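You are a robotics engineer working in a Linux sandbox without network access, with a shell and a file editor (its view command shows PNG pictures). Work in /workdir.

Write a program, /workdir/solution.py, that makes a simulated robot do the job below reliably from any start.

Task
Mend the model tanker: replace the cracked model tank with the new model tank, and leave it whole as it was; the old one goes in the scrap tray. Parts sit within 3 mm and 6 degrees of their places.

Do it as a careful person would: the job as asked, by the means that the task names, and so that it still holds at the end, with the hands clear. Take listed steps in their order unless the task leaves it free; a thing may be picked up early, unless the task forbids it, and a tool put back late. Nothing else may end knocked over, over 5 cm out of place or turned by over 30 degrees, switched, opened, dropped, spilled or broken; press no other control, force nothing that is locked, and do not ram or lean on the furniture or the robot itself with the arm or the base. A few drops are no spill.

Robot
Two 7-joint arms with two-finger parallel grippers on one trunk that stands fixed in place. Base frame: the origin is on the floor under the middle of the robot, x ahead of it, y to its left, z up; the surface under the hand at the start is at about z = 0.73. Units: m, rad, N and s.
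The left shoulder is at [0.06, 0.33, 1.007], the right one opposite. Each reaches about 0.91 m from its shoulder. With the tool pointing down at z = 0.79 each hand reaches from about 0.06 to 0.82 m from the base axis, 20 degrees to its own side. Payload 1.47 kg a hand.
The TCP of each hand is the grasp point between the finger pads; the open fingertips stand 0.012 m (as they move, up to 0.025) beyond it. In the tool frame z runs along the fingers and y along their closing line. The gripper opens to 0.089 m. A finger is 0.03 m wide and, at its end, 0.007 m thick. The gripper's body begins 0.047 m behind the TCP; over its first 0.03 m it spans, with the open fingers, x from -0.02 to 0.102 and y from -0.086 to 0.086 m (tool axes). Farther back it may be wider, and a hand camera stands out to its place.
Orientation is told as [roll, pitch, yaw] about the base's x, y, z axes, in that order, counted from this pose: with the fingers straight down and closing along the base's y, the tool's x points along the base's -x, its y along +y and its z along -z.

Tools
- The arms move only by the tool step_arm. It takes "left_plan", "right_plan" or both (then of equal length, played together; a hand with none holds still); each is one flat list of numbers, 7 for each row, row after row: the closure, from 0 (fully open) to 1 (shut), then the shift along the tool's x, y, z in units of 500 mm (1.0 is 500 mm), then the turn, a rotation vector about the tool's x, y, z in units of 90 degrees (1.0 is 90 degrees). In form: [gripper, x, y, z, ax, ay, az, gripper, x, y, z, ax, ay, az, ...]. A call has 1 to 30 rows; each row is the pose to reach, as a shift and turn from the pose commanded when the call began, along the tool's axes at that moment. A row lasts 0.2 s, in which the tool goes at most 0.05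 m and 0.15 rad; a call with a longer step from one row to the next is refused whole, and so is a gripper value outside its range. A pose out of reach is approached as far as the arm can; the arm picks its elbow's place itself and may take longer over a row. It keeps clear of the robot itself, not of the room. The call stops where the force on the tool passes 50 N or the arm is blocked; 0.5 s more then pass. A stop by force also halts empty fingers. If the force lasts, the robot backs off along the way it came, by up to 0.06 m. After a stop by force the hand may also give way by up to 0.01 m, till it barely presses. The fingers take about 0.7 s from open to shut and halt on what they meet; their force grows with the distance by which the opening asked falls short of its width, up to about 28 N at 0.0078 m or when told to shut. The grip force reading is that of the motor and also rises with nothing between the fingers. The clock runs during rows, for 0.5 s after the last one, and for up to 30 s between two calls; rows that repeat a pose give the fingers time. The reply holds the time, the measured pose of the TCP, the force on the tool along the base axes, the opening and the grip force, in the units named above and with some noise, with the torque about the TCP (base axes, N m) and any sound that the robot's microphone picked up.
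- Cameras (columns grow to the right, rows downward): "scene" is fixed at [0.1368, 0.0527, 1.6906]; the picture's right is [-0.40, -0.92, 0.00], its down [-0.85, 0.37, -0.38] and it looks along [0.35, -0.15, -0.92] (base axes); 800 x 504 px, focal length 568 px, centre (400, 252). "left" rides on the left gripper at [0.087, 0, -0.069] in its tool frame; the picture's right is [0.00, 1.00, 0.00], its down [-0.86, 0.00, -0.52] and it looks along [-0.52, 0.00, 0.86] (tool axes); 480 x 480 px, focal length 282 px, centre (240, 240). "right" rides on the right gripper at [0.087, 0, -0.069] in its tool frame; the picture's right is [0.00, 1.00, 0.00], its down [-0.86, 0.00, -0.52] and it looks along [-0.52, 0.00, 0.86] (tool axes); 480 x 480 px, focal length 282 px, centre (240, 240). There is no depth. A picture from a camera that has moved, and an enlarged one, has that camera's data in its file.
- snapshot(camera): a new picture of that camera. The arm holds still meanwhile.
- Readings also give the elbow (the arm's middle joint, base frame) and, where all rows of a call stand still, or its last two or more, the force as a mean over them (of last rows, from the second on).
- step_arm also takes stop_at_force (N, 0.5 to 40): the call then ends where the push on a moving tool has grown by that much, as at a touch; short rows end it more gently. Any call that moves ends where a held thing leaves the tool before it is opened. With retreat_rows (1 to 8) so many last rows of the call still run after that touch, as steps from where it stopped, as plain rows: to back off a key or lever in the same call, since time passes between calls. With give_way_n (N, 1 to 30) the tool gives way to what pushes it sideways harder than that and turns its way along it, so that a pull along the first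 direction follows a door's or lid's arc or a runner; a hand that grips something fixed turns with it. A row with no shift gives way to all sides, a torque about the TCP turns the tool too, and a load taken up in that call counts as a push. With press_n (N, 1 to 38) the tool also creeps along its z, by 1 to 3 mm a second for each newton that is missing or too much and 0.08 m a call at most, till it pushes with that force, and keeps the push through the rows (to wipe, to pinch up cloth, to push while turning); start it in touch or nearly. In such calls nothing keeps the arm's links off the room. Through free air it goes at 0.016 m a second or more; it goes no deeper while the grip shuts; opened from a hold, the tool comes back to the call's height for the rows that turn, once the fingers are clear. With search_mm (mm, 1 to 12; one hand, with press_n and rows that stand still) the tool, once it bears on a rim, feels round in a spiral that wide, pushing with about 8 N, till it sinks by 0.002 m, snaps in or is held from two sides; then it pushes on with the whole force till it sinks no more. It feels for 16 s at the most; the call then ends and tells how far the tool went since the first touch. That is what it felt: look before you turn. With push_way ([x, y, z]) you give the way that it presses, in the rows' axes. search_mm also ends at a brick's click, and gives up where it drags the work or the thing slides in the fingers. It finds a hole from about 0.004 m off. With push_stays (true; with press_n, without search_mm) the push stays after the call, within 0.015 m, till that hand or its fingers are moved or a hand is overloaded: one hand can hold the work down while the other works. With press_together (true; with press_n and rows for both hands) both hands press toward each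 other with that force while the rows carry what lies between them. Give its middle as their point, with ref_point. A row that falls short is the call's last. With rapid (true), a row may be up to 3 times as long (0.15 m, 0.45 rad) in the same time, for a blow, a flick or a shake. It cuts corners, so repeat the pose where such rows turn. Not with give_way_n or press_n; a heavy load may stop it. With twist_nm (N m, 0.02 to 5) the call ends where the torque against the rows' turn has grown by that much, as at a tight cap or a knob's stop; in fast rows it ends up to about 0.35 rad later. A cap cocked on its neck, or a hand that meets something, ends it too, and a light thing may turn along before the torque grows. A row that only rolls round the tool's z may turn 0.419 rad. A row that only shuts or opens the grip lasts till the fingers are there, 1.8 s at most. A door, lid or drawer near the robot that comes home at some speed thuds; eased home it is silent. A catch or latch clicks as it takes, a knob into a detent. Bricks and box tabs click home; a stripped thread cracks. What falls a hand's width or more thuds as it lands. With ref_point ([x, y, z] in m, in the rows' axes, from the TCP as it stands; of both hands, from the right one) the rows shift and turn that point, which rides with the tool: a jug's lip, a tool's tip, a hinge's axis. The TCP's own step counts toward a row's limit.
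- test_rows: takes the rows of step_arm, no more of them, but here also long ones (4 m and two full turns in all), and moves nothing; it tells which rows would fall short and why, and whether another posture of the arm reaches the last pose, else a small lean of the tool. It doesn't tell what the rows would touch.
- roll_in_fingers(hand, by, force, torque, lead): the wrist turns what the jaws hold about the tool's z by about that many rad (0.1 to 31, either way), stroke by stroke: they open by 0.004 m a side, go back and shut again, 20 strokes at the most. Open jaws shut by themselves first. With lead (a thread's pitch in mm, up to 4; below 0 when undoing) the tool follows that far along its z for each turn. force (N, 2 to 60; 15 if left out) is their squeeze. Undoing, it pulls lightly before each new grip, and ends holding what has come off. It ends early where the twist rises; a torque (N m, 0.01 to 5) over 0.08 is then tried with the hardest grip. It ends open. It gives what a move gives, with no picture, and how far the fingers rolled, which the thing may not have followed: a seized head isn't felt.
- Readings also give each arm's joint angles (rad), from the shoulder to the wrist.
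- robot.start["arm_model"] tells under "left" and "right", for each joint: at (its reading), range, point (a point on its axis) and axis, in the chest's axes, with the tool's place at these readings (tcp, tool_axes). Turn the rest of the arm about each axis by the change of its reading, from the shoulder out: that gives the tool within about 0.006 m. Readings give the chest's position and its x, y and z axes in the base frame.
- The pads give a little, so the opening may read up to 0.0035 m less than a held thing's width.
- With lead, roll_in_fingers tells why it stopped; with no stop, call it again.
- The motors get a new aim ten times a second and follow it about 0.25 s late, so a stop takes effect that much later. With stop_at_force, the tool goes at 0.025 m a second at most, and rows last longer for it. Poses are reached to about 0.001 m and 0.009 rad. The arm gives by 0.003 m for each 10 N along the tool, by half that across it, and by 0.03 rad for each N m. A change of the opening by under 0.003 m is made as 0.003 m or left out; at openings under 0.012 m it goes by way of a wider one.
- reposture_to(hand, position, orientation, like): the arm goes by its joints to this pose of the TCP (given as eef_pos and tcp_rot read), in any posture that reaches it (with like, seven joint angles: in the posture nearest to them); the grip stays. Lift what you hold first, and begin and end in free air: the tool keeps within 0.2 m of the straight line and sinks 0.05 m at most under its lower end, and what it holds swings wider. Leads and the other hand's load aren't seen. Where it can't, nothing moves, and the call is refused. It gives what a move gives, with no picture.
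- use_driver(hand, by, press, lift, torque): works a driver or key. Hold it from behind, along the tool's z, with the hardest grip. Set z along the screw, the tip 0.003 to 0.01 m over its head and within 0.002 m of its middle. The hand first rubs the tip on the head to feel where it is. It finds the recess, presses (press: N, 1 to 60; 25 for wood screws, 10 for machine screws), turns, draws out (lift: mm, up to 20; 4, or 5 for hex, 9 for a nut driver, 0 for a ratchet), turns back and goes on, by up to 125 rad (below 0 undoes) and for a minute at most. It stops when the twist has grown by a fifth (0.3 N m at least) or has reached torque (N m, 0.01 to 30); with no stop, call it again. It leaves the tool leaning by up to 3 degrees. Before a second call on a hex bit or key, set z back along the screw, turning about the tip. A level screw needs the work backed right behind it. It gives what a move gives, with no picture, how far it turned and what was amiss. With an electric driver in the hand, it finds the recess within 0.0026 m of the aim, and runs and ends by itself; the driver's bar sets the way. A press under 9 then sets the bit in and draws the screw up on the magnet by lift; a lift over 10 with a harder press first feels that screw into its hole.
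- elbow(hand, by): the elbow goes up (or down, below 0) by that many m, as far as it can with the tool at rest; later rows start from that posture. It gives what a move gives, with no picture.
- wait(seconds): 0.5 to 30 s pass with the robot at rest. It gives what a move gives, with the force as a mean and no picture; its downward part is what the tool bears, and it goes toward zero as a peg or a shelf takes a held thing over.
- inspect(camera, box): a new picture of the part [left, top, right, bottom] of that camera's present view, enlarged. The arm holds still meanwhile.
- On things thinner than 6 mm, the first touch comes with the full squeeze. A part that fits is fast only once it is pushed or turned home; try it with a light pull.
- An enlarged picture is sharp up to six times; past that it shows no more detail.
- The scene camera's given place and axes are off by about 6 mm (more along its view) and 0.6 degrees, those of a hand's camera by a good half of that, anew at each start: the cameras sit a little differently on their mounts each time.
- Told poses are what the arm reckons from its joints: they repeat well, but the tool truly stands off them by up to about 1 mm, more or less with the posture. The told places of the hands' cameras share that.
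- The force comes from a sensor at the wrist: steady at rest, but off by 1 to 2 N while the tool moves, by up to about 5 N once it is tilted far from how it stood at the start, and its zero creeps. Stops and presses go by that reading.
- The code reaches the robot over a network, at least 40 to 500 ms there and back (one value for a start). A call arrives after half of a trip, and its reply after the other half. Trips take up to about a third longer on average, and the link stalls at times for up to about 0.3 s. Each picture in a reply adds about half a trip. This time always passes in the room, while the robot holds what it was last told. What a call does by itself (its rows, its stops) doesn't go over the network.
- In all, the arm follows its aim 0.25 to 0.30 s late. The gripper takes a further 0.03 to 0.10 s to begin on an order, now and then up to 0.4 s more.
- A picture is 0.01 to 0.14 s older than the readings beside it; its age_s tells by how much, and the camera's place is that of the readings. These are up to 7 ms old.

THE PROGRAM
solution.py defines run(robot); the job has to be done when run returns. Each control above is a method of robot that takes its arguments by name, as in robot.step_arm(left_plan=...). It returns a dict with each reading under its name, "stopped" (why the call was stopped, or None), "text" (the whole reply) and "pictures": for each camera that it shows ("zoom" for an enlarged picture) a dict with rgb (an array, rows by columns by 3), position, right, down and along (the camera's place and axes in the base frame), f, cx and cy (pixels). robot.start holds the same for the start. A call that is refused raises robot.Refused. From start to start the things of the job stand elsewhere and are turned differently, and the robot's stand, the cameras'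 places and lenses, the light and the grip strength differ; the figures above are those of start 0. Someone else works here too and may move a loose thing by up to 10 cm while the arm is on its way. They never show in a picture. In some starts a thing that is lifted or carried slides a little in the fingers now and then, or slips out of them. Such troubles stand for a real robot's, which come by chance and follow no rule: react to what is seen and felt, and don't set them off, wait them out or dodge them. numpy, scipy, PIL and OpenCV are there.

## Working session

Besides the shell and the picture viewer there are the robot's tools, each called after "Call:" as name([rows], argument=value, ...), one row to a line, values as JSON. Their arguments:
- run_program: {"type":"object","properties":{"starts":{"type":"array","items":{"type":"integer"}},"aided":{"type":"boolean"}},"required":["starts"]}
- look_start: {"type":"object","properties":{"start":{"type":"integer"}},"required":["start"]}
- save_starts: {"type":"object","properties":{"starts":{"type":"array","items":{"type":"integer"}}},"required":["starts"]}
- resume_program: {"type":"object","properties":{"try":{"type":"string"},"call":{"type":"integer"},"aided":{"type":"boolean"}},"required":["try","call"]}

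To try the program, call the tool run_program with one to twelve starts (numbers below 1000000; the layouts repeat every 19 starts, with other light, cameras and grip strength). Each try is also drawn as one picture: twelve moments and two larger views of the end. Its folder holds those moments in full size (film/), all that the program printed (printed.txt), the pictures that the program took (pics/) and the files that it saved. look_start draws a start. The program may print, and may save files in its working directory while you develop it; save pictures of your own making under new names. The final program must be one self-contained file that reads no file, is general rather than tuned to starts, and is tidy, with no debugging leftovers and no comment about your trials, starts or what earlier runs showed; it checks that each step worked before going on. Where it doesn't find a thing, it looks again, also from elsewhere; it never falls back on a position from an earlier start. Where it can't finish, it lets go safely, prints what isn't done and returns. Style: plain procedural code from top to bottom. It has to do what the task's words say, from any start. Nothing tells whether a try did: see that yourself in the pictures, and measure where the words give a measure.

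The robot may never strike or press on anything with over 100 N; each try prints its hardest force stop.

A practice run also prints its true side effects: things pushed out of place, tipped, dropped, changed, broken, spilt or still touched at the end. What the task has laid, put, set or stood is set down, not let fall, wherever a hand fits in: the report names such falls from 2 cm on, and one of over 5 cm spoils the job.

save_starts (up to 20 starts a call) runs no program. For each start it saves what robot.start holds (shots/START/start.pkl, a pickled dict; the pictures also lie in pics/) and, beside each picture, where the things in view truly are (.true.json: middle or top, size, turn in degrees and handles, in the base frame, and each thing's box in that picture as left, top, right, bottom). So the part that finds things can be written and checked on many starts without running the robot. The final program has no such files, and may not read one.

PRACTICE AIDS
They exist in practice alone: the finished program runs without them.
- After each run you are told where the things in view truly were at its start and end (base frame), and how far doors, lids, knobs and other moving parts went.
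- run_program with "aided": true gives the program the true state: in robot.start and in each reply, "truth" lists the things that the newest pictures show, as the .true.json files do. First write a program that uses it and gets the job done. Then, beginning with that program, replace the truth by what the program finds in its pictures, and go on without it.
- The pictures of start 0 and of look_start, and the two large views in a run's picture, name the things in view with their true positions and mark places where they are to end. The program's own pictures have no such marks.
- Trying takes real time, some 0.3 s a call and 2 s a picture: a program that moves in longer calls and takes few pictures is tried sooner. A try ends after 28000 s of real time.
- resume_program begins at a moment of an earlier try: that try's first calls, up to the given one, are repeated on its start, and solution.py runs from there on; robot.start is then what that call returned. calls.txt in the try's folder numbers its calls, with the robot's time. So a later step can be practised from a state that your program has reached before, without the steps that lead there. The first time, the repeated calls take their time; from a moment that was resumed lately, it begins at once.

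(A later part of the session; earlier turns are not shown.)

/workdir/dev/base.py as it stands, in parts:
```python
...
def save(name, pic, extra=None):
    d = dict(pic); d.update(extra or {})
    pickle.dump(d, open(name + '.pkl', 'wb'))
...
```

Call:
run_program(starts=[100,101,102,103,104,105,106,107,108,109,110,111], aided=false)

```text
start 100: the program ran to its end; ended at 432 s after 226 calls; force stops 0; side effects: none; picture: runs/045_start100/film.png
truly, at the start (base frame, m): model tanker chassis middle [0.477, 0.151, 0.79], turned -92.0 degrees; new model tank middle [0.58, -0.039, 0.765], turned 164.0 degrees; tanker ladder middle [0.476, 0.133, 0.842], turned -92.0 degrees; model tank strap middle [0.478, 0.169, 0.814], turned -92.0 degrees; model tank strap middle [0.475, 0.097, 0.814], turned -92.0 degrees; cracked model tank middle [0.476, 0.133, 0.81], turned -92.0 degrees; scrap tin top [0.535, -0.249, 0.743], turned -92.0 degrees; tanker project board middle [0.555, 0.011, 0.739], turned -92.0 degrees; scrap tray middle [0.535, -0.249, 0.751], turned -92.0 degrees
truly, at the end (base frame, m): model tanker chassis middle [0.478, 0.151, 0.79], turned -92.0 degrees; new model tank middle [0.478, 0.133, 0.81], turned -92.0 degrees; tanker ladder middle [0.477, 0.134, 0.842], turned -92.0 degrees; model tank strap middle [0.479, 0.169, 0.814], turned -92.0 degrees; model tank strap middle [0.476, 0.097, 0.814], turned -92.0 degrees; cracked model tank middle [0.537, -0.249, 0.769], turned 88.0 degrees; scrap tin top [0.535, -0.249, 0.743], turned -92.0 degrees; scrap tray middle [0.535, -0.249, 0.751], turned -92.0 degrees; tanker project board middle [0.555, 0.011, 0.739], turned -92.0 degrees; tanker leaflet middle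 [0.892, 0.109, 0.863], turned -75.0 degrees
The tanker is mended.

start 101: the program ran to its end; ended at 545 s after 244 calls; force stops 0; side effects: none; picture: runs/045_start101/film.png
truly, at the start (base frame, m): model tanker chassis middle [0.694, 0.0, 0.79], turned -108.0 degrees; new model tank middle [0.722, 0.217, 0.766], turned -19.0 degrees; tanker ladder middle [0.688, -0.017, 0.842], turned -108.0 degrees; model tank strap middle [0.7, 0.017, 0.814], turned -108.0 degrees; model tank strap middle [0.677, -0.051, 0.814], turned -108.0 degrees; cracked model tank middle [0.688, -0.017, 0.81], turned -108.0 degrees; scrap tin top [0.638, -0.252, 0.743], turned -89.0 degrees; scrap tray middle [0.638, -0.252, 0.751], turned -89.0 degrees; tanker project board middle [0.644, 0.008, 0.739], turned -89.0 degrees
truly, at the end (base frame, m): model tanker chassis middle [0.693, 0.0, 0.79], turned -109.0 degrees; new model tank middle [0.688, -0.017, 0.81], turned 71.0 degrees; tanker ladder middle [0.688, -0.017, 0.842], turned -109.0 degrees; model tank strap middle [0.699, 0.017, 0.814], turned -109.0 degrees; model tank strap middle [0.676, -0.051, 0.814], turned -109.0 degrees; cracked model tank middle [0.639, -0.25, 0.769], turned 91.0 degrees; scrap tin top [0.638, -0.252, 0.743], turned -89.0 degrees; scrap tray middle [0.638, -0.252, 0.751], turned -89.0 degrees; tanker project board middle [0.644, 0.008, 0.739], turned -89.0 degrees
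The tanker is mended.

start 102: the program ran to its end; ended at 393 s after 223 calls; force stops 0; side effects: none; picture: runs/045_start102/film.png
truly, at the start (base frame, m): model tanker chassis middle [0.671, -0.053, 0.79], turned -91.0 degrees; new model tank middle [0.698, 0.194, 0.765], turned -16.0 degrees; tanker ladder middle [0.67, -0.071, 0.842], turned -91.0 degrees; model tank strap middle [0.671, -0.035, 0.814], turned -91.0 degrees; model tank strap middle [0.669, -0.107, 0.814], turned -91.0 degrees; cracked model tank middle [0.67, -0.071, 0.81], turned -91.0 degrees; scrap tin top [0.641, -0.348, 0.743], turned -88.0 degrees; scrap tray middle [0.641, -0.348, 0.751], turned -88.0 degrees
truly, at the end (base frame, m): model tanker chassis middle [0.669, -0.053, 0.79], turned -91.0 degrees; new model tank middle [0.669, -0.071, 0.81], turned -91.0 degrees; tanker ladder middle [0.669, -0.071, 0.842], turned -91.0 degrees; model tank strap middle [0.67, -0.035, 0.814], turned -91.0 degrees; model tank strap middle [0.668, -0.107, 0.814], turned -91.0 degrees; cracked model tank middle [0.642, -0.346, 0.769], turned 93.0 degrees; scrap tin top [0.641, -0.348, 0.743], turned -88.0 degrees; scrap tray middle [0.641, -0.348, 0.751], turned -88.0 degrees; tanker project board middle [0.64, -0.087, 0.739], turned -88.0 degrees
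The tanker is mended.

start 103: the program ran to its end; ended at 412 s after 199 calls; force stops 0; side effects: none; picture: runs/045_start103/film.png
truly, at the start (base frame, m): model tanker chassis middle [0.526, -0.15, 0.79], turned -102.0 degrees; new model tank middle [0.578, 0.125, 0.765], turned -148.0 degrees; tanker ladder middle [0.522, -0.168, 0.842], turned -102.0 degrees; model tank strap middle [0.53, -0.133, 0.814], turned -102.0 degrees; model tank strap middle [0.514, -0.203, 0.814], turned -102.0 degrees; cracked model tank middle [0.522, -0.168, 0.81], turned -102.0 degrees; scrap tin top [0.563, -0.402, 0.743], turned -87.0 degrees; tanker project board middle [0.559, -0.142, 0.739], turned -87.0 degrees; scrap tray middle [0.563, -0.402, 0.751], turned -87.0 degrees
truly, at the end (base frame, m): model tanker chassis middle [0.524, -0.151, 0.79], turned -103.0 degrees; new model tank middle [0.521, -0.169, 0.81], turned 77.0 degrees; tanker ladder middle [0.521, -0.169, 0.842], turned -103.0 degrees; model tank strap middle [0.528, -0.134, 0.814], turned -103.0 degrees; model tank strap middle [0.512, -0.204, 0.814], turned -103.0 degrees; cracked model tank middle [0.565, -0.401, 0.769], turned 93.0 degrees; scrap tin top [0.563, -0.402, 0.743], turned -87.0 degrees; scrap tray middle [0.563, -0.402, 0.751], turned -87.0 degrees; tanker project board middle [0.559, -0.142, 0.739], turned -87.0 degrees
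The tanker is mended.

start 104: the program ran to its end; ended at 406 s after 211 calls; force stops 0; side effects: none; picture: runs/045_start104/film.png
truly, at the start (base frame, m): model tanker chassis middle [0.506, -0.042, 0.79], turned -99.0 degrees; new model tank middle [0.498, 0.213, 0.765], turned -118.0 degrees; tanker ladder middle [0.503, -0.06, 0.842], turned -99.0 degrees; model tank strap middle [0.509, -0.024, 0.814], turned -99.0 degrees; model tank strap middle [0.497, -0.095, 0.814], turned -99.0 degrees; cracked model tank middle [0.503, -0.06, 0.81], turned -99.0 degrees; scrap tin top [0.534, -0.292, 0.743], turned -86.0 degrees; scrap tray middle [0.534, -0.292, 0.751], turned -86.0 degrees; tanker project board middle [0.524, -0.032, 0.739], turned -86.0 degrees
truly, at the end (base frame, m): model tanker chassis middle [0.506, -0.043, 0.79], turned -99.0 degrees; new model tank middle [0.503, -0.061, 0.81], turned -99.0 degrees; tanker ladder middle [0.503, -0.06, 0.842], turned -99.0 degrees; model tank strap middle [0.508, -0.025, 0.814], turned -99.0 degrees; model tank strap middle [0.497, -0.096, 0.814], turned -99.0 degrees; cracked model tank middle [0.533, -0.291, 0.769], turned -85.0 degrees; scrap tin top [0.534, -0.292, 0.743], turned -86.0 degrees; scrap tray middle [0.534, -0.292, 0.751], turned -86.0 degrees; tanker project board middle [0.525, -0.032, 0.739], turned -86.0 degrees; tanker leaflet middle [0.837, -0.043, 0.863], turned -90.0 degrees
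The tanker is mended.

start 105: the program ran to its end; ended at 383 s after 211 calls; force stops 0; side effects: none; picture: runs/045_start105/film.png
truly, at the start (base frame, m): model tanker chassis middle [0.527, 0.009, 0.79], turned -89.0 degrees; new model tank middle [0.458, 0.228, 0.765], turned -53.0 degrees; tanker ladder middle [0.527, -0.009, 0.842], turned -89.0 degrees; model tank strap middle [0.527, 0.027, 0.814], turned -89.0 degrees; model tank strap middle [0.528, -0.045, 0.814], turned -89.0 degrees; cracked model tank middle [0.527, -0.009, 0.81], turned -89.0 degrees; scrap tin top [0.452, -0.233, 0.743], turned -91.0 degrees; tanker project board middle [0.467, 0.027, 0.739], turned -91.0 degrees; scrap tray middle [0.452, -0.233, 0.751], turned -91.0 degrees; tanker leaflet middle [0.787, 0.117, 0.863], turned -87.0 degrees
truly, at the end (base frame, m): model tanker chassis middle [0.528, 0.009, 0.79], turned -89.0 degrees; new model tank middle [0.529, -0.009, 0.81], turned -89.0 degrees; tanker ladder middle [0.529, -0.009, 0.842], turned -89.0 degrees; model tank strap middle [0.528, 0.027, 0.814], turned -89.0 degrees; model tank strap middle [0.53, -0.045, 0.814], turned -89.0 degrees; cracked model tank middle [0.45, -0.233, 0.769], turned 88.0 degrees; scrap tin top [0.452, -0.233, 0.743], turned -91.0 degrees; scrap tray middle [0.452, -0.233, 0.751], turned -91.0 degrees; tanker leaflet middle [0.787, 0.117, 0.863], turned -87.0 degrees; tanker project board middle [0.467, 0.027, 0.739], turned -91.0 degrees
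The tanker is mended.

start 106: the program ran to its end; ended at 370 s after 208 calls; force stops 0; side effects: none; picture: runs/045_start106/film.png
truly, at the start (base frame, m): model tanker chassis middle [0.61, 0.026, 0.79], turned -100.0 degrees; new model tank middle [0.534, 0.32, 0.765], turned -115.0 degrees; tanker ladder middle [0.607, 0.008, 0.842], turned -100.0 degrees; model tank strap middle [0.613, 0.043, 0.814], turned -100.0 degrees; model tank strap middle [0.6, -0.028, 0.814], turned -100.0 degrees; cracked model tank middle [0.607, 0.008, 0.81], turned -100.0 degrees; scrap tin top [0.563, -0.246, 0.743], turned -88.0 degrees; scrap tray middle [0.563, -0.246, 0.751], turned -88.0 degrees; tanker project board middle [0.563, 0.014, 0.739], turned -88.0 degrees
truly, at the end (base frame, m): model tanker chassis middle [0.608, 0.027, 0.79], turned -100.0 degrees; new model tank middle [0.606, 0.01, 0.81], turned -100.0 degrees; tanker ladder middle [0.606, 0.009, 0.842], turned -100.0 degrees; model tank strap middle [0.612, 0.045, 0.814], turned -100.0 degrees; model tank strap middle [0.599, -0.026, 0.814], turned -100.0 degrees; cracked model tank middle [0.562, -0.246, 0.769], turned 91.0 degrees; scrap tin top [0.563, -0.246, 0.743], turned -88.0 degrees; scrap tray middle [0.563, -0.246, 0.751], turned -88.0 degrees; tanker project board middle [0.564, 0.014, 0.739], turned -88.0 degrees
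The tanker is mended.

start 107: the program ran to its end; ended at 390 s after 217 calls; force stops 0; side effects: none; picture: runs/045_start107/film.png
truly, at the start (base frame, m): model tanker chassis middle [0.714, -0.144, 0.79], turned -86.0 degrees; new model tank middle [0.741, 0.169, 0.766], turned -15.0 degrees; tanker ladder middle [0.716, -0.162, 0.842], turned -86.0 degrees; model tank strap middle [0.713, -0.126, 0.814], turned -86.0 degrees; model tank strap middle [0.719, -0.198, 0.814], turned -86.0 degrees; cracked model tank middle [0.716, -0.162, 0.81], turned -86.0 degrees; scrap tin top [0.692, -0.384, 0.743], turned -90.0 degrees; scrap tray middle [0.692, -0.384, 0.751], turned -90.0 degrees; tanker project board middle [0.702, -0.124, 0.739], turned -90.0 degrees
truly, at the end (base frame, m): model tanker chassis middle [0.714, -0.144, 0.79], turned -86.0 degrees; new model tank middle [0.715, -0.162, 0.81], turned 94.0 degrees; tanker ladder middle [0.715, -0.162, 0.842], turned -86.0 degrees; model tank strap middle [0.712, -0.126, 0.814], turned -86.0 degrees; model tank strap middle [0.718, -0.198, 0.814], turned -86.0 degrees; cracked model tank middle [0.689, -0.386, 0.769], turned -90.0 degrees; scrap tin top [0.692, -0.384, 0.743], turned -90.0 degrees; scrap tray middle [0.692, -0.384, 0.751], turned -90.0 degrees; tanker project board middle [0.703, -0.124, 0.739], turned -90.0 degrees
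The tanker is mended.

start 108: the program ran to its end; ended at 406 s after 225 calls; force stops 0; side effects: none; picture: runs/045_start108/film.png
truly, at the start (base frame, m): model tanker chassis middle [0.542, -0.014, 0.79], turned -91.0 degrees; new model tank middle [0.52, 0.2, 0.765], turned 61.0 degrees; tanker ladder middle [0.542, -0.032, 0.842], turned -91.0 degrees; model tank strap middle [0.542, 0.004, 0.814], turned -91.0 degrees; model tank strap middle [0.542, -0.068, 0.814], turned -91.0 degrees; cracked model tank middle [0.542, -0.032, 0.81], turned -91.0 degrees; scrap tin top [0.51, -0.303, 0.743], turned -92.0 degrees; tanker project board middle [0.53, -0.044, 0.739], turned -92.0 degrees; scrap tray middle [0.51, -0.303, 0.751], turned -92.0 degrees
truly, at the end (base frame, m): model tanker chassis middle [0.544, -0.015, 0.79], turned -91.0 degrees; new model tank middle [0.544, -0.032, 0.81], turned 89.0 degrees; tanker ladder middle [0.544, -0.033, 0.842], turned -90.0 degrees; model tank strap middle [0.544, 0.003, 0.814], turned -91.0 degrees; model tank strap middle [0.543, -0.069, 0.814], turned -91.0 degrees; cracked model tank middle [0.51, -0.304, 0.769], turned 88.0 degrees; scrap tin top [0.51, -0.303, 0.743], turned -92.0 degrees; scrap tray middle [0.51, -0.303, 0.751], turned -92.0 degrees; tanker leaflet middle [0.836, 0.134, 0.863], turned -95.0 degrees; tanker project board middle [0.53, -0.044, 0.739], turned -92.0 degrees
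The tanker is mended.

start 109: the program ran to its end; ended at 402 s after 217 calls; force stops 0; side effects: none; picture: runs/045_start109/film.png
truly, at the start (base frame, m): model tanker chassis middle [0.621, -0.016, 0.79], turned -70.0 degrees; new model tank middle [0.623, 0.244, 0.765], turned -147.0 degrees; tanker ladder middle [0.627, -0.033, 0.842], turned -70.0 degrees; model tank strap middle [0.615, 0.001, 0.814], turned -70.0 degrees; model tank strap middle [0.64, -0.066, 0.814], turned -70.0 degrees; cracked model tank middle [0.627, -0.033, 0.81], turned -70.0 degrees; scrap tin top [0.551, -0.262, 0.743], turned -94.0 degrees; tanker project board middle [0.577, -0.003, 0.739], turned -94.0 degrees; scrap tray middle [0.551, -0.262, 0.751], turned -94.0 degrees
truly, at the end (base frame, m): model tanker chassis middle [0.62, -0.015, 0.79], turned -70.0 degrees; new model tank middle [0.627, -0.032, 0.81], turned 110.0 degrees; tanker ladder middle [0.627, -0.032, 0.842], turned -70.0 degrees; model tank strap middle [0.614, 0.002, 0.814], turned -70.0 degrees; model tank strap middle [0.639, -0.065, 0.814], turned -70.0 degrees; cracked model tank middle [0.547, -0.264, 0.769], turned -94.0 degrees; scrap tin top [0.551, -0.262, 0.743], turned -94.0 degrees; scrap tray middle [0.551, -0.262, 0.751], turned -94.0 degrees; tanker project board middle [0.577, -0.003, 0.739], turned -94.0 degrees
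The tanker is mended.

start 110: the program ran to its end; ended at 404 s after 236 calls; force stops 0; side effects: none; picture: runs/045_start110/film.png
truly, at the start (base frame, m): model tanker chassis middle [0.594, 0.002, 0.79], turned -103.0 degrees; new model tank middle [0.546, 0.243, 0.765], turned -108.0 degrees; tanker ladder middle [0.589, -0.016, 0.842], turned -103.0 degrees; model tank strap middle [0.598, 0.019, 0.814], turned -103.0 degrees; model tank strap middle [0.581, -0.051, 0.814], turned -103.0 degrees; cracked model tank middle [0.589, -0.016, 0.81], turned -103.0 degrees; scrap tin top [0.558, -0.281, 0.743], turned -89.0 degrees; scrap tray middle [0.558, -0.281, 0.751], turned -89.0 degrees; tanker project board middle [0.565, -0.021, 0.739], turned -89.0 degrees
truly, at the end (base frame, m): model tanker chassis middle [0.593, 0.002, 0.79], turned -104.0 degrees; new model tank middle [0.589, -0.015, 0.81], turned -104.0 degrees; tanker ladder middle [0.589, -0.015, 0.842], turned -103.0 degrees; model tank strap middle [0.597, 0.02, 0.814], turned -104.0 degrees; model tank strap middle [0.58, -0.05, 0.814], turned -104.0 degrees; cracked model tank middle [0.556, -0.279, 0.769], turned -89.0 degrees; scrap tray middle [0.558, -0.281, 0.751], turned -89.0 degrees; tanker project board middle [0.565, -0.021, 0.739], turned -89.0 degrees
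The tanker is mended.

start 111: the program ran to its end; ended at 434 s after 217 calls; force stops 0; side effects: none; picture: runs/045_start111/film.png
truly, at the start (base frame, m): model tanker chassis middle [0.491, -0.029, 0.79], turned -72.0 degrees; new model tank middle [0.513, 0.266, 0.765], turned 133.0 degrees; tanker ladder middle [0.497, -0.046, 0.842], turned -72.0 degrees; model tank strap middle [0.486, -0.012, 0.814], turned -72.0 degrees; model tank strap middle [0.508, -0.08, 0.814], turned -72.0 degrees; cracked model tank middle [0.497, -0.046, 0.81], turned -72.0 degrees; scrap tin top [0.506, -0.307, 0.743], turned -89.0 degrees; tanker project board middle [0.511, -0.047, 0.739], turned -89.0 degrees; scrap tray middle [0.506, -0.307, 0.751], turned -89.0 degrees
truly, at the end (base frame, m): model tanker chassis middle [0.491, -0.029, 0.79], turned -72.0 degrees; new model tank middle [0.497, -0.046, 0.81], turned -72.0 degrees; tanker ladder middle [0.497, -0.047, 0.842], turned -72.0 degrees; model tank strap middle [0.486, -0.011, 0.814], turned -72.0 degrees; model tank strap middle [0.508, -0.08, 0.814], turned -72.0 degrees; cracked model tank middle [0.504, -0.308, 0.769], turned -89.0 degrees; scrap tin top [0.506, -0.307, 0.743], turned -89.0 degrees; scrap tray middle [0.506, -0.307, 0.751], turned -89.0 degrees; tanker project board middle [0.511, -0.047, 0.739], turned -89.0 degrees; tanker leaflet middle [0.849, -0.139, 0.863], turned -93.0 degrees
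The tanker is mended.
```

View /workdir/runs/045_start101/film.png

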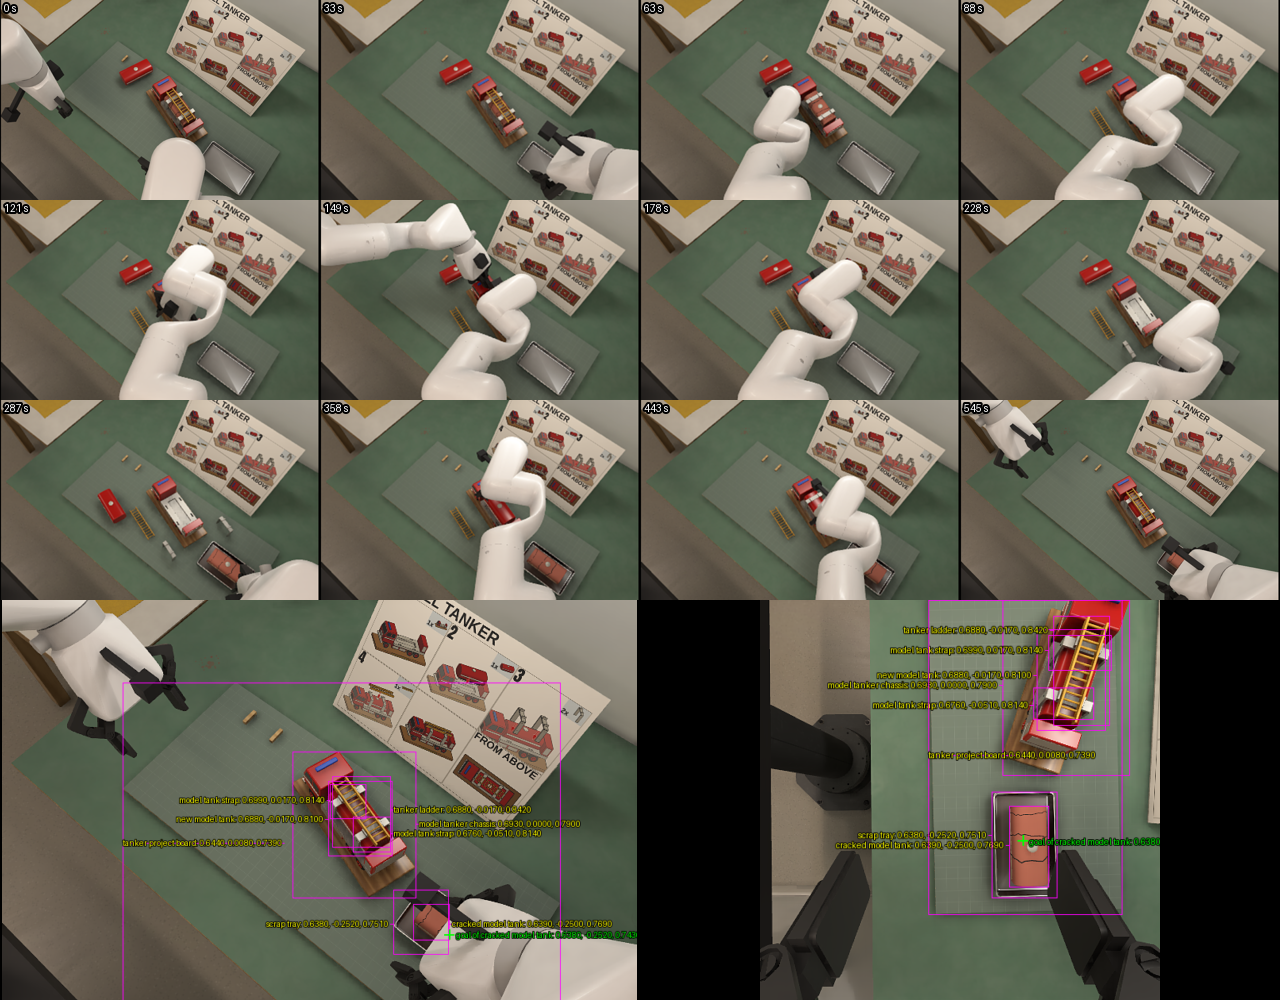

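```bash
cd /workdir && md5sum solution.py && for d in runs/045_start1*; do echo "$d: $(tr '\n' '|' < $d/printed.txt)"; done; ls runs/045_start101 runs/045_start101/film; head -20 runs/045_start101/calls.txt
```

```text
3a9fdb91eb6840f9810532f299160c4a  solution.py
runs/045_start100: The tanker is mended.|
runs/045_start101: The tanker is mended.|
runs/045_start102: The tanker is mended.|
runs/045_start103: The tanker is mended.|
runs/045_start104: The tanker is mended.|
runs/045_start105: The tanker is mended.|
runs/045_start106: The tanker is mended.|
runs/045_start107: The tanker is mended.|
runs/045_start108: The tanker is mended.|
runs/045_start109: The tanker is mended.|
runs/045_start110: The tanker is mended.|
runs/045_start111: The tanker is mended.|
runs/045_start101:
calls.txt
film
film.png
pics
printed.txt
solution.py

runs/045_start101/film:
00_0s.png
01_33s.png
02_63s.png
03_88s.png
04_121s.png
05_149s.png
06_178s.png
07_228s.png
08_287s.png
09_358s.png
10_443s.png
11_545s.png
1 3.9 s reposture_to
2 8.3 s step_arm
3 8.7 s snapshot
4 9.3 s inspect
5 10.0 s inspect
6 15.1 s reposture_to
7 20.8 s step_arm
8 21.1 s snapshot
9 21.8 s inspect
10 22.4 s inspect
11 23.1 s snapshot
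12 23.8 s snapshot
13 33.2 s reposture_to
14 36.6 s step_arm
15 37.0 s snapshot
16 39.8 s step_arm
17 42.6 s step_arm
18 44.2 s step_arm
19 46.5 s step_arm
20 48.5 s step_arm
```

```bash
cd /workdir && ls runs/045_start100/pics | tail -6 && python - <<'E'
from PIL import Image, ImageDraw
import glob
W=400
out=Image.new('RGB',(4*W,3*W))
for i,d in enumerate(sorted(glob.glob('runs/045_start1*'))):
    im=Image.open(sorted(glob.glob(d+'/film/*.png'))[-1]).convert('RGB')
    import numpy as np
    a=np.asarray(im).astype(int)
    print(d, im.size)
    s=min(im.size)
    im=im.crop(((im.size[0]-s)//2,0,(im.size[0]+s)//2,s)).resize((W,W),Image.LANCZOS)
    ImageDraw.Draw(im).text((4,4),d[-3:],fill='yellow')
    out.paste(im,((i%4)*W,(i//4)*W))
out.save('/workdir/dev/ends_045.png')
E
cmp solution.py runs/045_start101/solution.py && echo same
```

```text
257_left.json
257_left.png
265_left.json
265_left.png
266_right.json
266_right.png
runs/045_start100 (640, 400)
runs/045_start101 (640, 400)
runs/045_start102 (640, 400)
runs/045_start103 (640, 400)
runs/045_start104 (640, 400)
runs/045_start105 (640, 400)
runs/045_start106 (640, 400)
runs/045_start107 (640, 400)
runs/045_start108 (640, 400)
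runs/045_start109 (640, 400)
runs/045_start110 (640, 400)
runs/045_start111 (640, 400)
same
```

View /workdir/dev/ends_045.png

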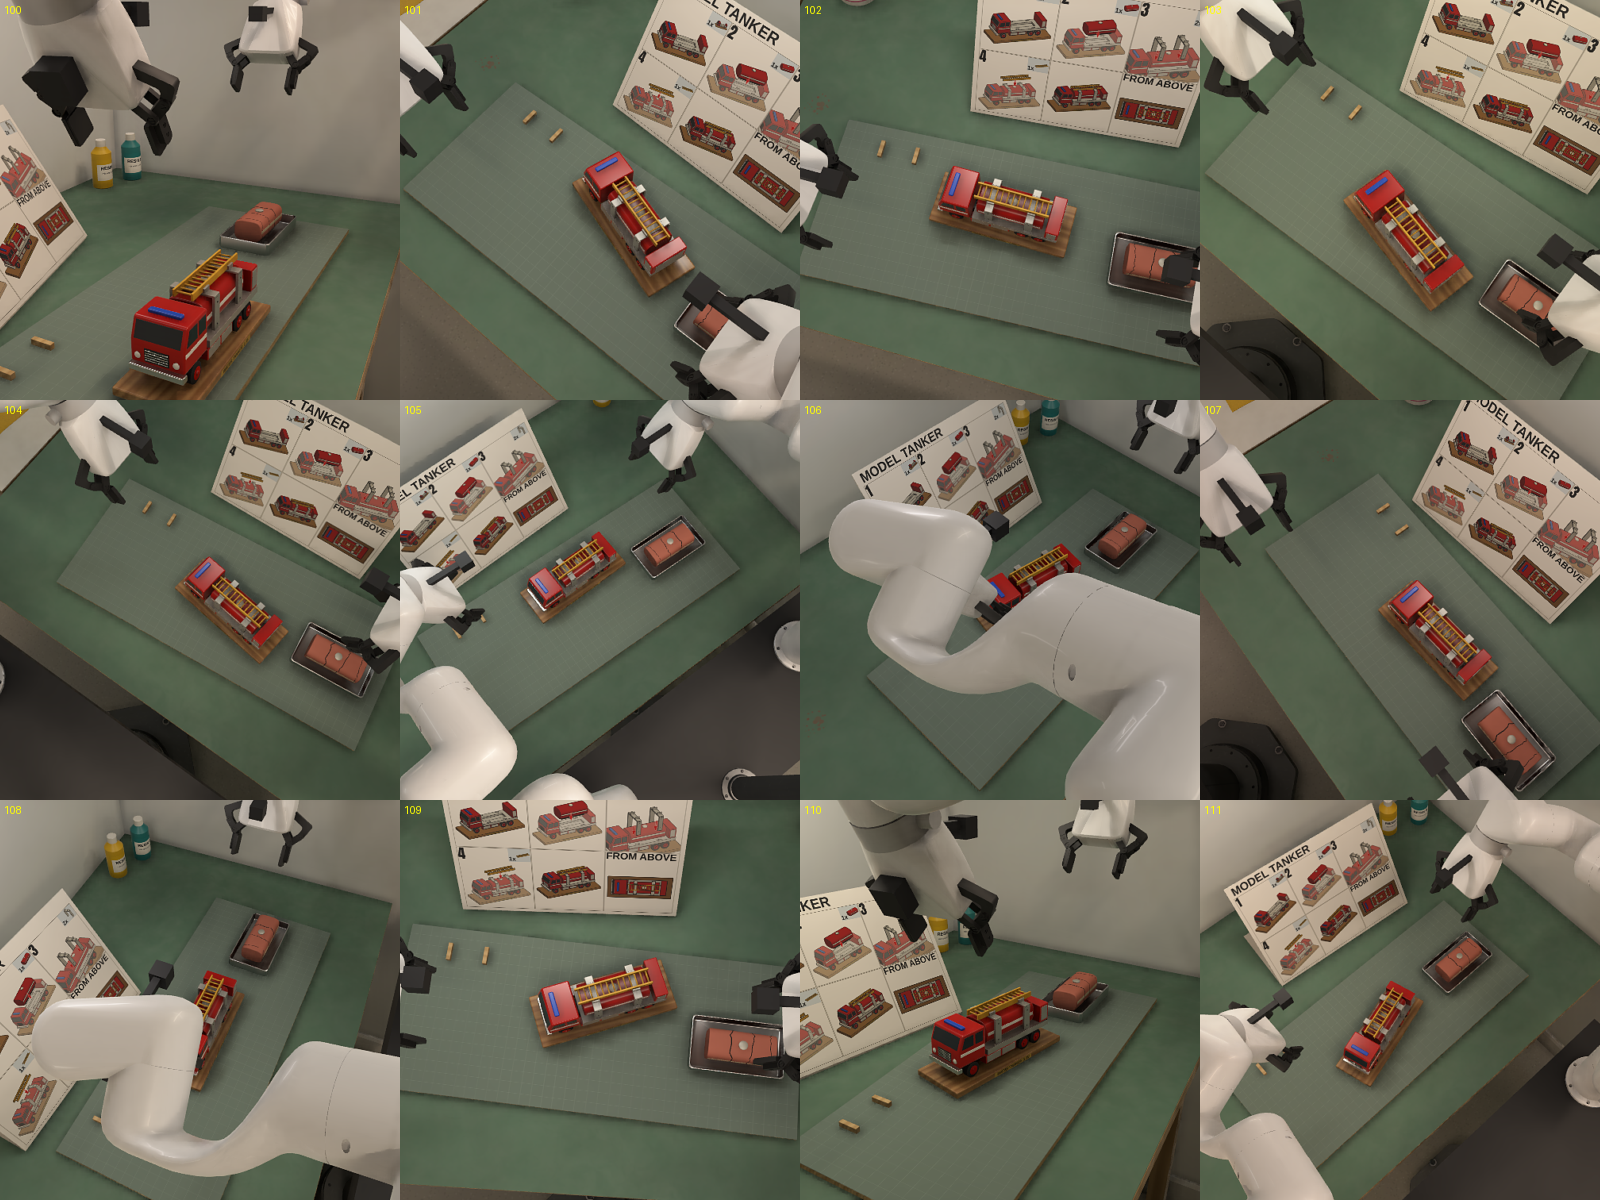

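Call:
run_program(starts=[112,113,114,115,116,117,118,119,120,121,122,123], aided=false)

```text
start 112: the program ran to its end; ended at 403 s after 206 calls; force stops 0; side effects: none; picture: runs/046_start112/film.png
truly, at the start (base frame, m): model tanker chassis middle [0.661, -0.024, 0.79], turned -74.0 degrees; new model tank middle [0.693, 0.217, 0.765], turned 155.0 degrees; tanker ladder middle [0.666, -0.041, 0.842], turned -74.0 degrees; model tank strap middle [0.656, -0.007, 0.814], turned -74.0 degrees; model tank strap middle [0.676, -0.076, 0.814], turned -74.0 degrees; cracked model tank middle [0.666, -0.041, 0.81], turned -74.0 degrees; scrap tin top [0.682, -0.262, 0.743], turned -84.0 degrees; scrap tray middle [0.682, -0.262, 0.751], turned -84.0 degrees
truly, at the end (base frame, m): model tanker chassis middle [0.661, -0.025, 0.79], turned -74.0 degrees; new model tank middle [0.666, -0.042, 0.81], turned 106.0 degrees; tanker ladder middle [0.666, -0.042, 0.842], turned -74.0 degrees; model tank strap middle [0.656, -0.008, 0.814], turned -74.0 degrees; model tank strap middle [0.675, -0.077, 0.814], turned -74.0 degrees; cracked model tank middle [0.682, -0.262, 0.769], turned 97.0 degrees; scrap tin top [0.682, -0.262, 0.743], turned -84.0 degrees; scrap tray middle [0.682, -0.262, 0.751], turned -84.0 degrees; tanker project board middle [0.664, -0.002, 0.739], turned -84.0 degrees
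The tanker is mended.

start 113: the program ran to its end; ended at 446 s after 241 calls; force stops 0; side effects: none; picture: runs/046_start113/film.png
truly, at the start (base frame, m): model tanker chassis middle [0.59, -0.048, 0.79], turned -85.0 degrees; new model tank middle [0.491, 0.242, 0.765], turned 22.0 degrees; tanker ladder middle [0.591, -0.066, 0.842], turned -85.0 degrees; model tank strap middle [0.588, -0.03, 0.814], turned -85.0 degrees; model tank strap middle [0.594, -0.102, 0.814], turned -85.0 degrees; cracked model tank middle [0.591, -0.066, 0.81], turned -85.0 degrees; scrap tin top [0.512, -0.349, 0.743], turned -87.0 degrees; tanker project board middle [0.508, -0.089, 0.739], turned -87.0 degrees; scrap tray middle [0.512, -0.349, 0.751], turned -87.0 degrees
truly, at the end (base frame, m): model tanker chassis middle [0.589, -0.049, 0.79], turned -85.0 degrees; new model tank middle [0.591, -0.067, 0.81], turned 95.0 degrees; tanker ladder middle [0.591, -0.067, 0.842], turned -85.0 degrees; model tank strap middle [0.588, -0.031, 0.814], turned -85.0 degrees; model tank strap middle [0.594, -0.103, 0.814], turned -85.0 degrees; cracked model tank middle [0.513, -0.347, 0.769], turned 93.0 degrees; scrap tin top [0.512, -0.349, 0.743], turned -87.0 degrees; scrap tray middle [0.512, -0.349, 0.751], turned -87.0 degrees; tanker leaflet middle [0.821, -0.057, 0.863], turned -86.0 degrees; tanker project board middle [0.508, -0.089, 0.739], turned -87.0 degrees
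The tanker is mended.

start 114: the program ran to its end; ended at 358 s after 203 calls; force stops 0; side effects: none; picture: runs/046_start114/film.png
truly, at the start (base frame, m): model tanker chassis middle [0.42, 0.02, 0.79], turned -87.0 degrees; new model tank middle [0.499, 0.227, 0.765], turned -35.0 degrees; tanker ladder middle [0.421, 0.002, 0.842], turned -87.0 degrees; model tank strap middle [0.419, 0.038, 0.814], turned -87.0 degrees; model tank strap middle [0.423, -0.034, 0.814], turned -87.0 degrees; cracked model tank middle [0.421, 0.002, 0.81], turned -87.0 degrees; scrap tin top [0.486, -0.278, 0.743], turned -91.0 degrees; scrap tray middle [0.486, -0.278, 0.751], turned -91.0 degrees; tanker project board middle [0.501, -0.019, 0.739], turned -91.0 degrees
truly, at the end (base frame, m): model tanker chassis middle [0.419, 0.019, 0.79], turned -87.0 degrees; new model tank middle [0.421, 0.001, 0.81], turned -87.0 degrees; tanker ladder middle [0.421, 0.001, 0.842], turned -87.0 degrees; model tank strap middle [0.418, 0.037, 0.814], turned -87.0 degrees; model tank strap middle [0.422, -0.035, 0.814], turned -87.0 degrees; cracked model tank middle [0.489, -0.276, 0.769], turned -91.0 degrees; scrap tin top [0.486, -0.278, 0.743], turned -91.0 degrees; scrap tray middle [0.486, -0.278, 0.751], turned -91.0 degrees; tanker project board middle [0.501, -0.019, 0.739], turned -91.0 degrees; tanker leaflet middle [0.85, -0.056, 0.863], turned -91.0 degrees
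The tanker is mended.

start 115: the program ran to its end; ended at 439 s after 227 calls; force stops 0; side effects: none; picture: runs/046_start115/film.png
truly, at the start (base frame, m): model tanker chassis middle [0.66, -0.056, 0.79], turned -91.0 degrees; new model tank middle [0.652, 0.235, 0.765], turned -124.0 degrees; tanker ladder middle [0.66, -0.074, 0.842], turned -91.0 degrees; model tank strap middle [0.66, -0.038, 0.814], turned -91.0 degrees; model tank strap middle [0.659, -0.11, 0.814], turned -91.0 degrees; cracked model tank middle [0.66, -0.074, 0.81], turned -91.0 degrees; scrap tin top [0.562, -0.328, 0.743], turned -91.0 degrees; scrap tray middle [0.562, -0.328, 0.751], turned -91.0 degrees; tanker project board middle [0.575, -0.068, 0.739], turned -91.0 degrees
truly, at the end (base frame, m): model tanker chassis middle [0.66, -0.056, 0.79], turned -91.0 degrees; new model tank middle [0.66, -0.074, 0.81], turned 89.0 degrees; tanker ladder middle [0.66, -0.074, 0.842], turned -91.0 degrees; model tank strap middle [0.66, -0.038, 0.814], turned -91.0 degrees; model tank strap middle [0.659, -0.11, 0.814], turned -91.0 degrees; cracked model tank middle [0.562, -0.328, 0.769], turned 90.0 degrees; scrap tin top [0.562, -0.327, 0.743], turned -91.0 degrees; scrap tray middle [0.562, -0.327, 0.751], turned -91.0 degrees; tanker project board middle [0.575, -0.068, 0.739], turned -91.0 degrees; tanker leaflet middle [0.894, 0.02, 0.863], turned -81.0 degrees
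The tanker is mended.

start 116: the program ran to its end; ended at 369 s after 208 calls; force stops 0; side effects: none; picture: runs/046_start116/film.png
truly, at the start (base frame, m): model tanker chassis middle [0.593, 0.032, 0.79], turned -91.0 degrees; new model tank middle [0.586, 0.315, 0.765], turned 75.0 degrees; tanker ladder middle [0.593, 0.014, 0.842], turned -91.0 degrees; model tank strap middle [0.594, 0.05, 0.814], turned -91.0 degrees; model tank strap middle [0.592, -0.022, 0.814], turned -91.0 degrees; cracked model tank middle [0.593, 0.014, 0.81], turned -91.0 degrees; scrap tin top [0.505, -0.23, 0.743], turned -91.0 degrees; tanker project board middle [0.519, 0.03, 0.739], turned -91.0 degrees; scrap tray middle [0.505, -0.23, 0.751], turned -91.0 degrees
truly, at the end (base frame, m): model tanker chassis middle [0.593, 0.032, 0.79], turned -91.0 degrees; new model tank middle [0.593, 0.014, 0.81], turned -91.0 degrees; tanker ladder middle [0.593, 0.014, 0.842], turned -91.0 degrees; model tank strap middle [0.593, 0.05, 0.814], turned -91.0 degrees; model tank strap middle [0.592, -0.022, 0.814], turned -91.0 degrees; cracked model tank middle [0.507, -0.227, 0.769], turned 89.0 degrees; scrap tray middle [0.505, -0.23, 0.751], turned -91.0 degrees; tanker project board middle [0.519, 0.03, 0.739], turned -91.0 degrees; tanker leaflet middle [0.821, 0.048, 0.863], turned -86.0 degrees
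The tanker is mended.

start 117: the program ran to its end; ended at 398 s after 215 calls; force stops 0; side effects: none; picture: runs/046_start117/film.png
truly, at the start (base frame, m): model tanker chassis middle [0.458, 0.048, 0.79], turned -100.0 degrees; new model tank middle [0.6, 0.155, 0.765], turned 47.0 degrees; tanker ladder middle [0.455, 0.03, 0.842], turned -100.0 degrees; model tank strap middle [0.461, 0.066, 0.814], turned -100.0 degrees; model tank strap middle [0.449, -0.005, 0.814], turned -100.0 degrees; cracked model tank middle [0.455, 0.03, 0.81], turned -100.0 degrees; scrap tin top [0.588, -0.032, 0.743], turned 97.0 degrees; scrap tray middle [0.588, -0.032, 0.751], turned 97.0 degrees; tanker project board middle [0.51, 0.067, 0.739], turned -97.0 degrees
truly, at the end (base frame, m): model tanker chassis middle [0.457, 0.048, 0.79], turned -100.0 degrees; new model tank middle [0.455, 0.031, 0.81], turned 80.0 degrees; tanker ladder middle [0.454, 0.031, 0.842], turned -100.0 degrees; model tank strap middle [0.461, 0.066, 0.814], turned -100.0 degrees; model tank strap middle [0.448, -0.005, 0.814], turned -100.0 degrees; cracked model tank middle [0.588, -0.035, 0.769], turned -83.0 degrees; scrap tin top [0.588, -0.032, 0.743], turned 97.0 degrees; scrap tray middle [0.588, -0.032, 0.751], turned 97.0 degrees; tanker project board middle [0.51, 0.068, 0.739], turned -97.0 degrees; tanker leaflet middle [0.842, 0.144, 0.863], turned -87.0 degrees
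The tanker is mended.

start 118: the program ran to its end; ended at 449 s after 205 calls; force stops 0; side effects: none; picture: runs/046_start118/film.png
truly, at the start (base frame, m): model tanker chassis middle [0.463, -0.028, 0.79], turned -96.0 degrees; new model tank middle [0.489, 0.172, 0.765], turned -20.0 degrees; tanker ladder middle [0.461, -0.046, 0.842], turned -96.0 degrees; model tank strap middle [0.465, -0.011, 0.814], turned -96.0 degrees; model tank strap middle [0.457, -0.082, 0.814], turned -96.0 degrees; cracked model tank middle [0.461, -0.046, 0.81], turned -96.0 degrees; scrap tin top [0.485, -0.316, 0.743], turned -93.0 degrees; tanker project board middle [0.508, -0.057, 0.739], turned -93.0 degrees; scrap tray middle [0.485, -0.316, 0.751], turned -93.0 degrees
truly, at the end (base frame, m): model tanker chassis middle [0.462, -0.028, 0.79], turned -96.0 degrees; new model tank middle [0.461, -0.046, 0.81], turned -96.0 degrees; tanker ladder middle [0.46, -0.046, 0.842], turned -96.0 degrees; model tank strap middle [0.464, -0.01, 0.814], turned -96.0 degrees; model tank strap middle [0.457, -0.082, 0.814], turned -96.0 degrees; cracked model tank middle [0.487, -0.315, 0.769], turned 88.0 degrees; scrap tin top [0.485, -0.316, 0.743], turned -93.0 degrees; scrap tray middle [0.485, -0.316, 0.751], turned -93.0 degrees; tanker project board middle [0.508, -0.057, 0.739], turned -93.0 degrees; tanker leaflet middle [0.835, -0.045, 0.863], turned -98.0 degrees
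The tanker is mended.

start 119: the program ran to its end; ended at 400 s after 226 calls; force stops 0; side effects: none; picture: runs/046_start119/film.png
truly, at the start (base frame, m): model tanker chassis middle [0.477, 0.152, 0.79], turned -92.0 degrees; new model tank middle [0.58, -0.039, 0.765], turned 164.0 degrees; tanker ladder middle [0.476, 0.134, 0.842], turned -92.0 degrees; model tank strap middle [0.477, 0.17, 0.814], turned -92.0 degrees; model tank strap middle [0.475, 0.098, 0.814], turned -92.0 degrees; cracked model tank middle [0.476, 0.134, 0.81], turned -92.0 degrees; scrap tin top [0.535, -0.249, 0.743], turned -92.0 degrees; tanker project board middle [0.555, 0.011, 0.739], turned -92.0 degrees; scrap tray middle [0.535, -0.249, 0.751], turned -92.0 degrees
truly, at the end (base frame, m): model tanker chassis middle [0.477, 0.151, 0.79], turned -92.0 degrees; new model tank middle [0.477, 0.133, 0.81], turned -92.0 degrees; tanker ladder middle [0.477, 0.133, 0.842], turned -92.0 degrees; model tank strap middle [0.478, 0.169, 0.814], turned -92.0 degrees; model tank strap middle [0.476, 0.097, 0.814], turned -92.0 degrees; cracked model tank middle [0.536, -0.249, 0.769], turned 88.0 degrees; scrap tin top [0.535, -0.249, 0.743], turned -92.0 degrees; scrap tray middle [0.535, -0.249, 0.751], turned -92.0 degrees; tanker project board middle [0.555, 0.011, 0.739], turned -92.0 degrees; tanker leaflet middle [0.892, 0.109, 0.863], turned -75.0 degrees
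The tanker is mended.

start 120: the program ran to its end; ended at 411 s after 222 calls; force stops 0; side effects: none; picture: runs/046_start120/film.png
truly, at the start (base frame, m): model tanker chassis middle [0.694, 0.0, 0.79], turned -108.0 degrees; new model tank middle [0.722, 0.217, 0.766], turned -19.0 degrees; tanker ladder middle [0.688, -0.017, 0.842], turned -108.0 degrees; model tank strap middle [0.7, 0.017, 0.814], turned -108.0 degrees; model tank strap middle [0.677, -0.051, 0.814], turned -108.0 degrees; cracked model tank middle [0.688, -0.017, 0.81], turned -108.0 degrees; scrap tin top [0.638, -0.252, 0.743], turned -89.0 degrees; scrap tray middle [0.638, -0.252, 0.751], turned -89.0 degrees; tanker project board middle [0.644, 0.008, 0.739], turned -89.0 degrees
truly, at the end (base frame, m): model tanker chassis middle [0.693, -0.001, 0.79], turned -108.0 degrees; new model tank middle [0.688, -0.018, 0.81], turned -108.0 degrees; tanker ladder middle [0.688, -0.018, 0.842], turned -108.0 degrees; model tank strap middle [0.699, 0.016, 0.814], turned -108.0 degrees; model tank strap middle [0.677, -0.052, 0.814], turned -108.0 degrees; cracked model tank middle [0.64, -0.249, 0.769], turned 91.0 degrees; scrap tin top [0.638, -0.252, 0.743], turned -89.0 degrees; scrap tray middle [0.638, -0.252, 0.751], turned -89.0 degrees; tanker project board middle [0.644, 0.008, 0.739], turned -89.0 degrees
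The tanker is mended.

start 121: the program ran to its end; ended at 1251 s after 574 calls; force stops 0; side effects: none; picture: runs/046_start121/film.png
truly, at the start (base frame, m): model tanker chassis middle [0.671, -0.053, 0.79], turned -91.0 degrees; new model tank middle [0.698, 0.194, 0.765], turned -16.0 degrees; tanker ladder middle [0.67, -0.071, 0.842], turned -91.0 degrees; model tank strap middle [0.671, -0.035, 0.814], turned -91.0 degrees; model tank strap middle [0.669, -0.107, 0.814], turned -91.0 degrees; cracked model tank middle [0.67, -0.071, 0.81], turned -91.0 degrees; scrap tin top [0.641, -0.348, 0.743], turned -88.0 degrees; scrap tray middle [0.641, -0.348, 0.751], turned -88.0 degrees; tanker project board middle [0.64, -0.087, 0.739], turned -88.0 degrees
truly, at the end (base frame, m): model tanker chassis middle [0.67, -0.053, 0.79], turned -92.0 degrees; new model tank middle [0.669, -0.071, 0.81], turned -91.0 degrees; tanker ladder middle [0.67, -0.07, 0.842], turned -92.0 degrees; model tank strap middle [0.67, -0.035, 0.814], turned -92.0 degrees; model tank strap middle [0.668, -0.107, 0.814], turned -92.0 degrees; cracked model tank middle [0.642, -0.347, 0.769], turned 93.0 degrees; scrap tin top [0.641, -0.348, 0.743], turned -88.0 degrees; scrap tray middle [0.641, -0.348, 0.751], turned -88.0 degrees; tanker project board middle [0.64, -0.087, 0.739], turned -88.0 degrees
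The tanker is mended.

start 122: the program ran to its end; ended at 461 s after 232 calls; force stops 0; side effects: none; picture: runs/046_start122/film.png
truly, at the start (base frame, m): model tanker chassis middle [0.526, -0.15, 0.79], turned -102.0 degrees; new model tank middle [0.578, 0.125, 0.765], turned -148.0 degrees; tanker ladder middle [0.522, -0.168, 0.842], turned -102.0 degrees; model tank strap middle [0.53, -0.133, 0.814], turned -102.0 degrees; model tank strap middle [0.514, -0.203, 0.814], turned -102.0 degrees; cracked model tank middle [0.522, -0.168, 0.81], turned -102.0 degrees; scrap tin top [0.563, -0.402, 0.743], turned -87.0 degrees; scrap tray middle [0.563, -0.402, 0.751], turned -87.0 degrees; tanker project board middle [0.559, -0.142, 0.739], turned -87.0 degrees
truly, at the end (base frame, m): model tanker chassis middle [0.525, -0.151, 0.79], turned -103.0 degrees; new model tank middle [0.521, -0.169, 0.81], turned 77.0 degrees; tanker ladder middle [0.521, -0.167, 0.842], turned -103.0 degrees; model tank strap middle [0.529, -0.133, 0.814], turned -102.0 degrees; model tank strap middle [0.513, -0.204, 0.814], turned -103.0 degrees; cracked model tank middle [0.565, -0.401, 0.769], turned 93.0 degrees; scrap tin top [0.563, -0.402, 0.743], turned -87.0 degrees; scrap tray middle [0.563, -0.402, 0.751], turned -87.0 degrees; tanker project board middle [0.559, -0.142, 0.739], turned -87.0 degrees; tanker leaflet middle [0.878, -0.14, 0.863], turned -82.0 degrees
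The tanker is mended.

start 123: the program ran to its end; ended at 402 s after 226 calls; force stops 0; side effects: none; picture: runs/046_start123/film.png
truly, at the start (base frame, m): model tanker chassis middle [0.506, -0.042, 0.79], turned -99.0 degrees; new model tank middle [0.498, 0.213, 0.765], turned -118.0 degrees; tanker ladder middle [0.503, -0.06, 0.842], turned -99.0 degrees; model tank strap middle [0.509, -0.024, 0.814], turned -99.0 degrees; model tank strap middle [0.497, -0.095, 0.814], turned -99.0 degrees; cracked model tank middle [0.503, -0.06, 0.81], turned -99.0 degrees; scrap tin top [0.534, -0.292, 0.743], turned -86.0 degrees; scrap tray middle [0.534, -0.292, 0.751], turned -86.0 degrees; tanker project board middle [0.524, -0.032, 0.739], turned -86.0 degrees
truly, at the end (base frame, m): model tanker chassis middle [0.506, -0.042, 0.79], turned -99.0 degrees; new model tank middle [0.503, -0.06, 0.81], turned -99.0 degrees; tanker ladder middle [0.503, -0.06, 0.842], turned -99.0 degrees; model tank strap middle [0.509, -0.024, 0.814], turned -99.0 degrees; model tank strap middle [0.497, -0.095, 0.814], turned -99.0 degrees; cracked model tank middle [0.533, -0.294, 0.769], turned -86.0 degrees; scrap tin top [0.534, -0.292, 0.743], turned -86.0 degrees; scrap tray middle [0.534, -0.292, 0.751], turned -86.0 degrees; tanker project board middle [0.525, -0.032, 0.739], turned -86.0 degrees; tanker leaflet middle [0.837, -0.043, 0.863], turned -90.0 degrees
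The tanker is mended.
```

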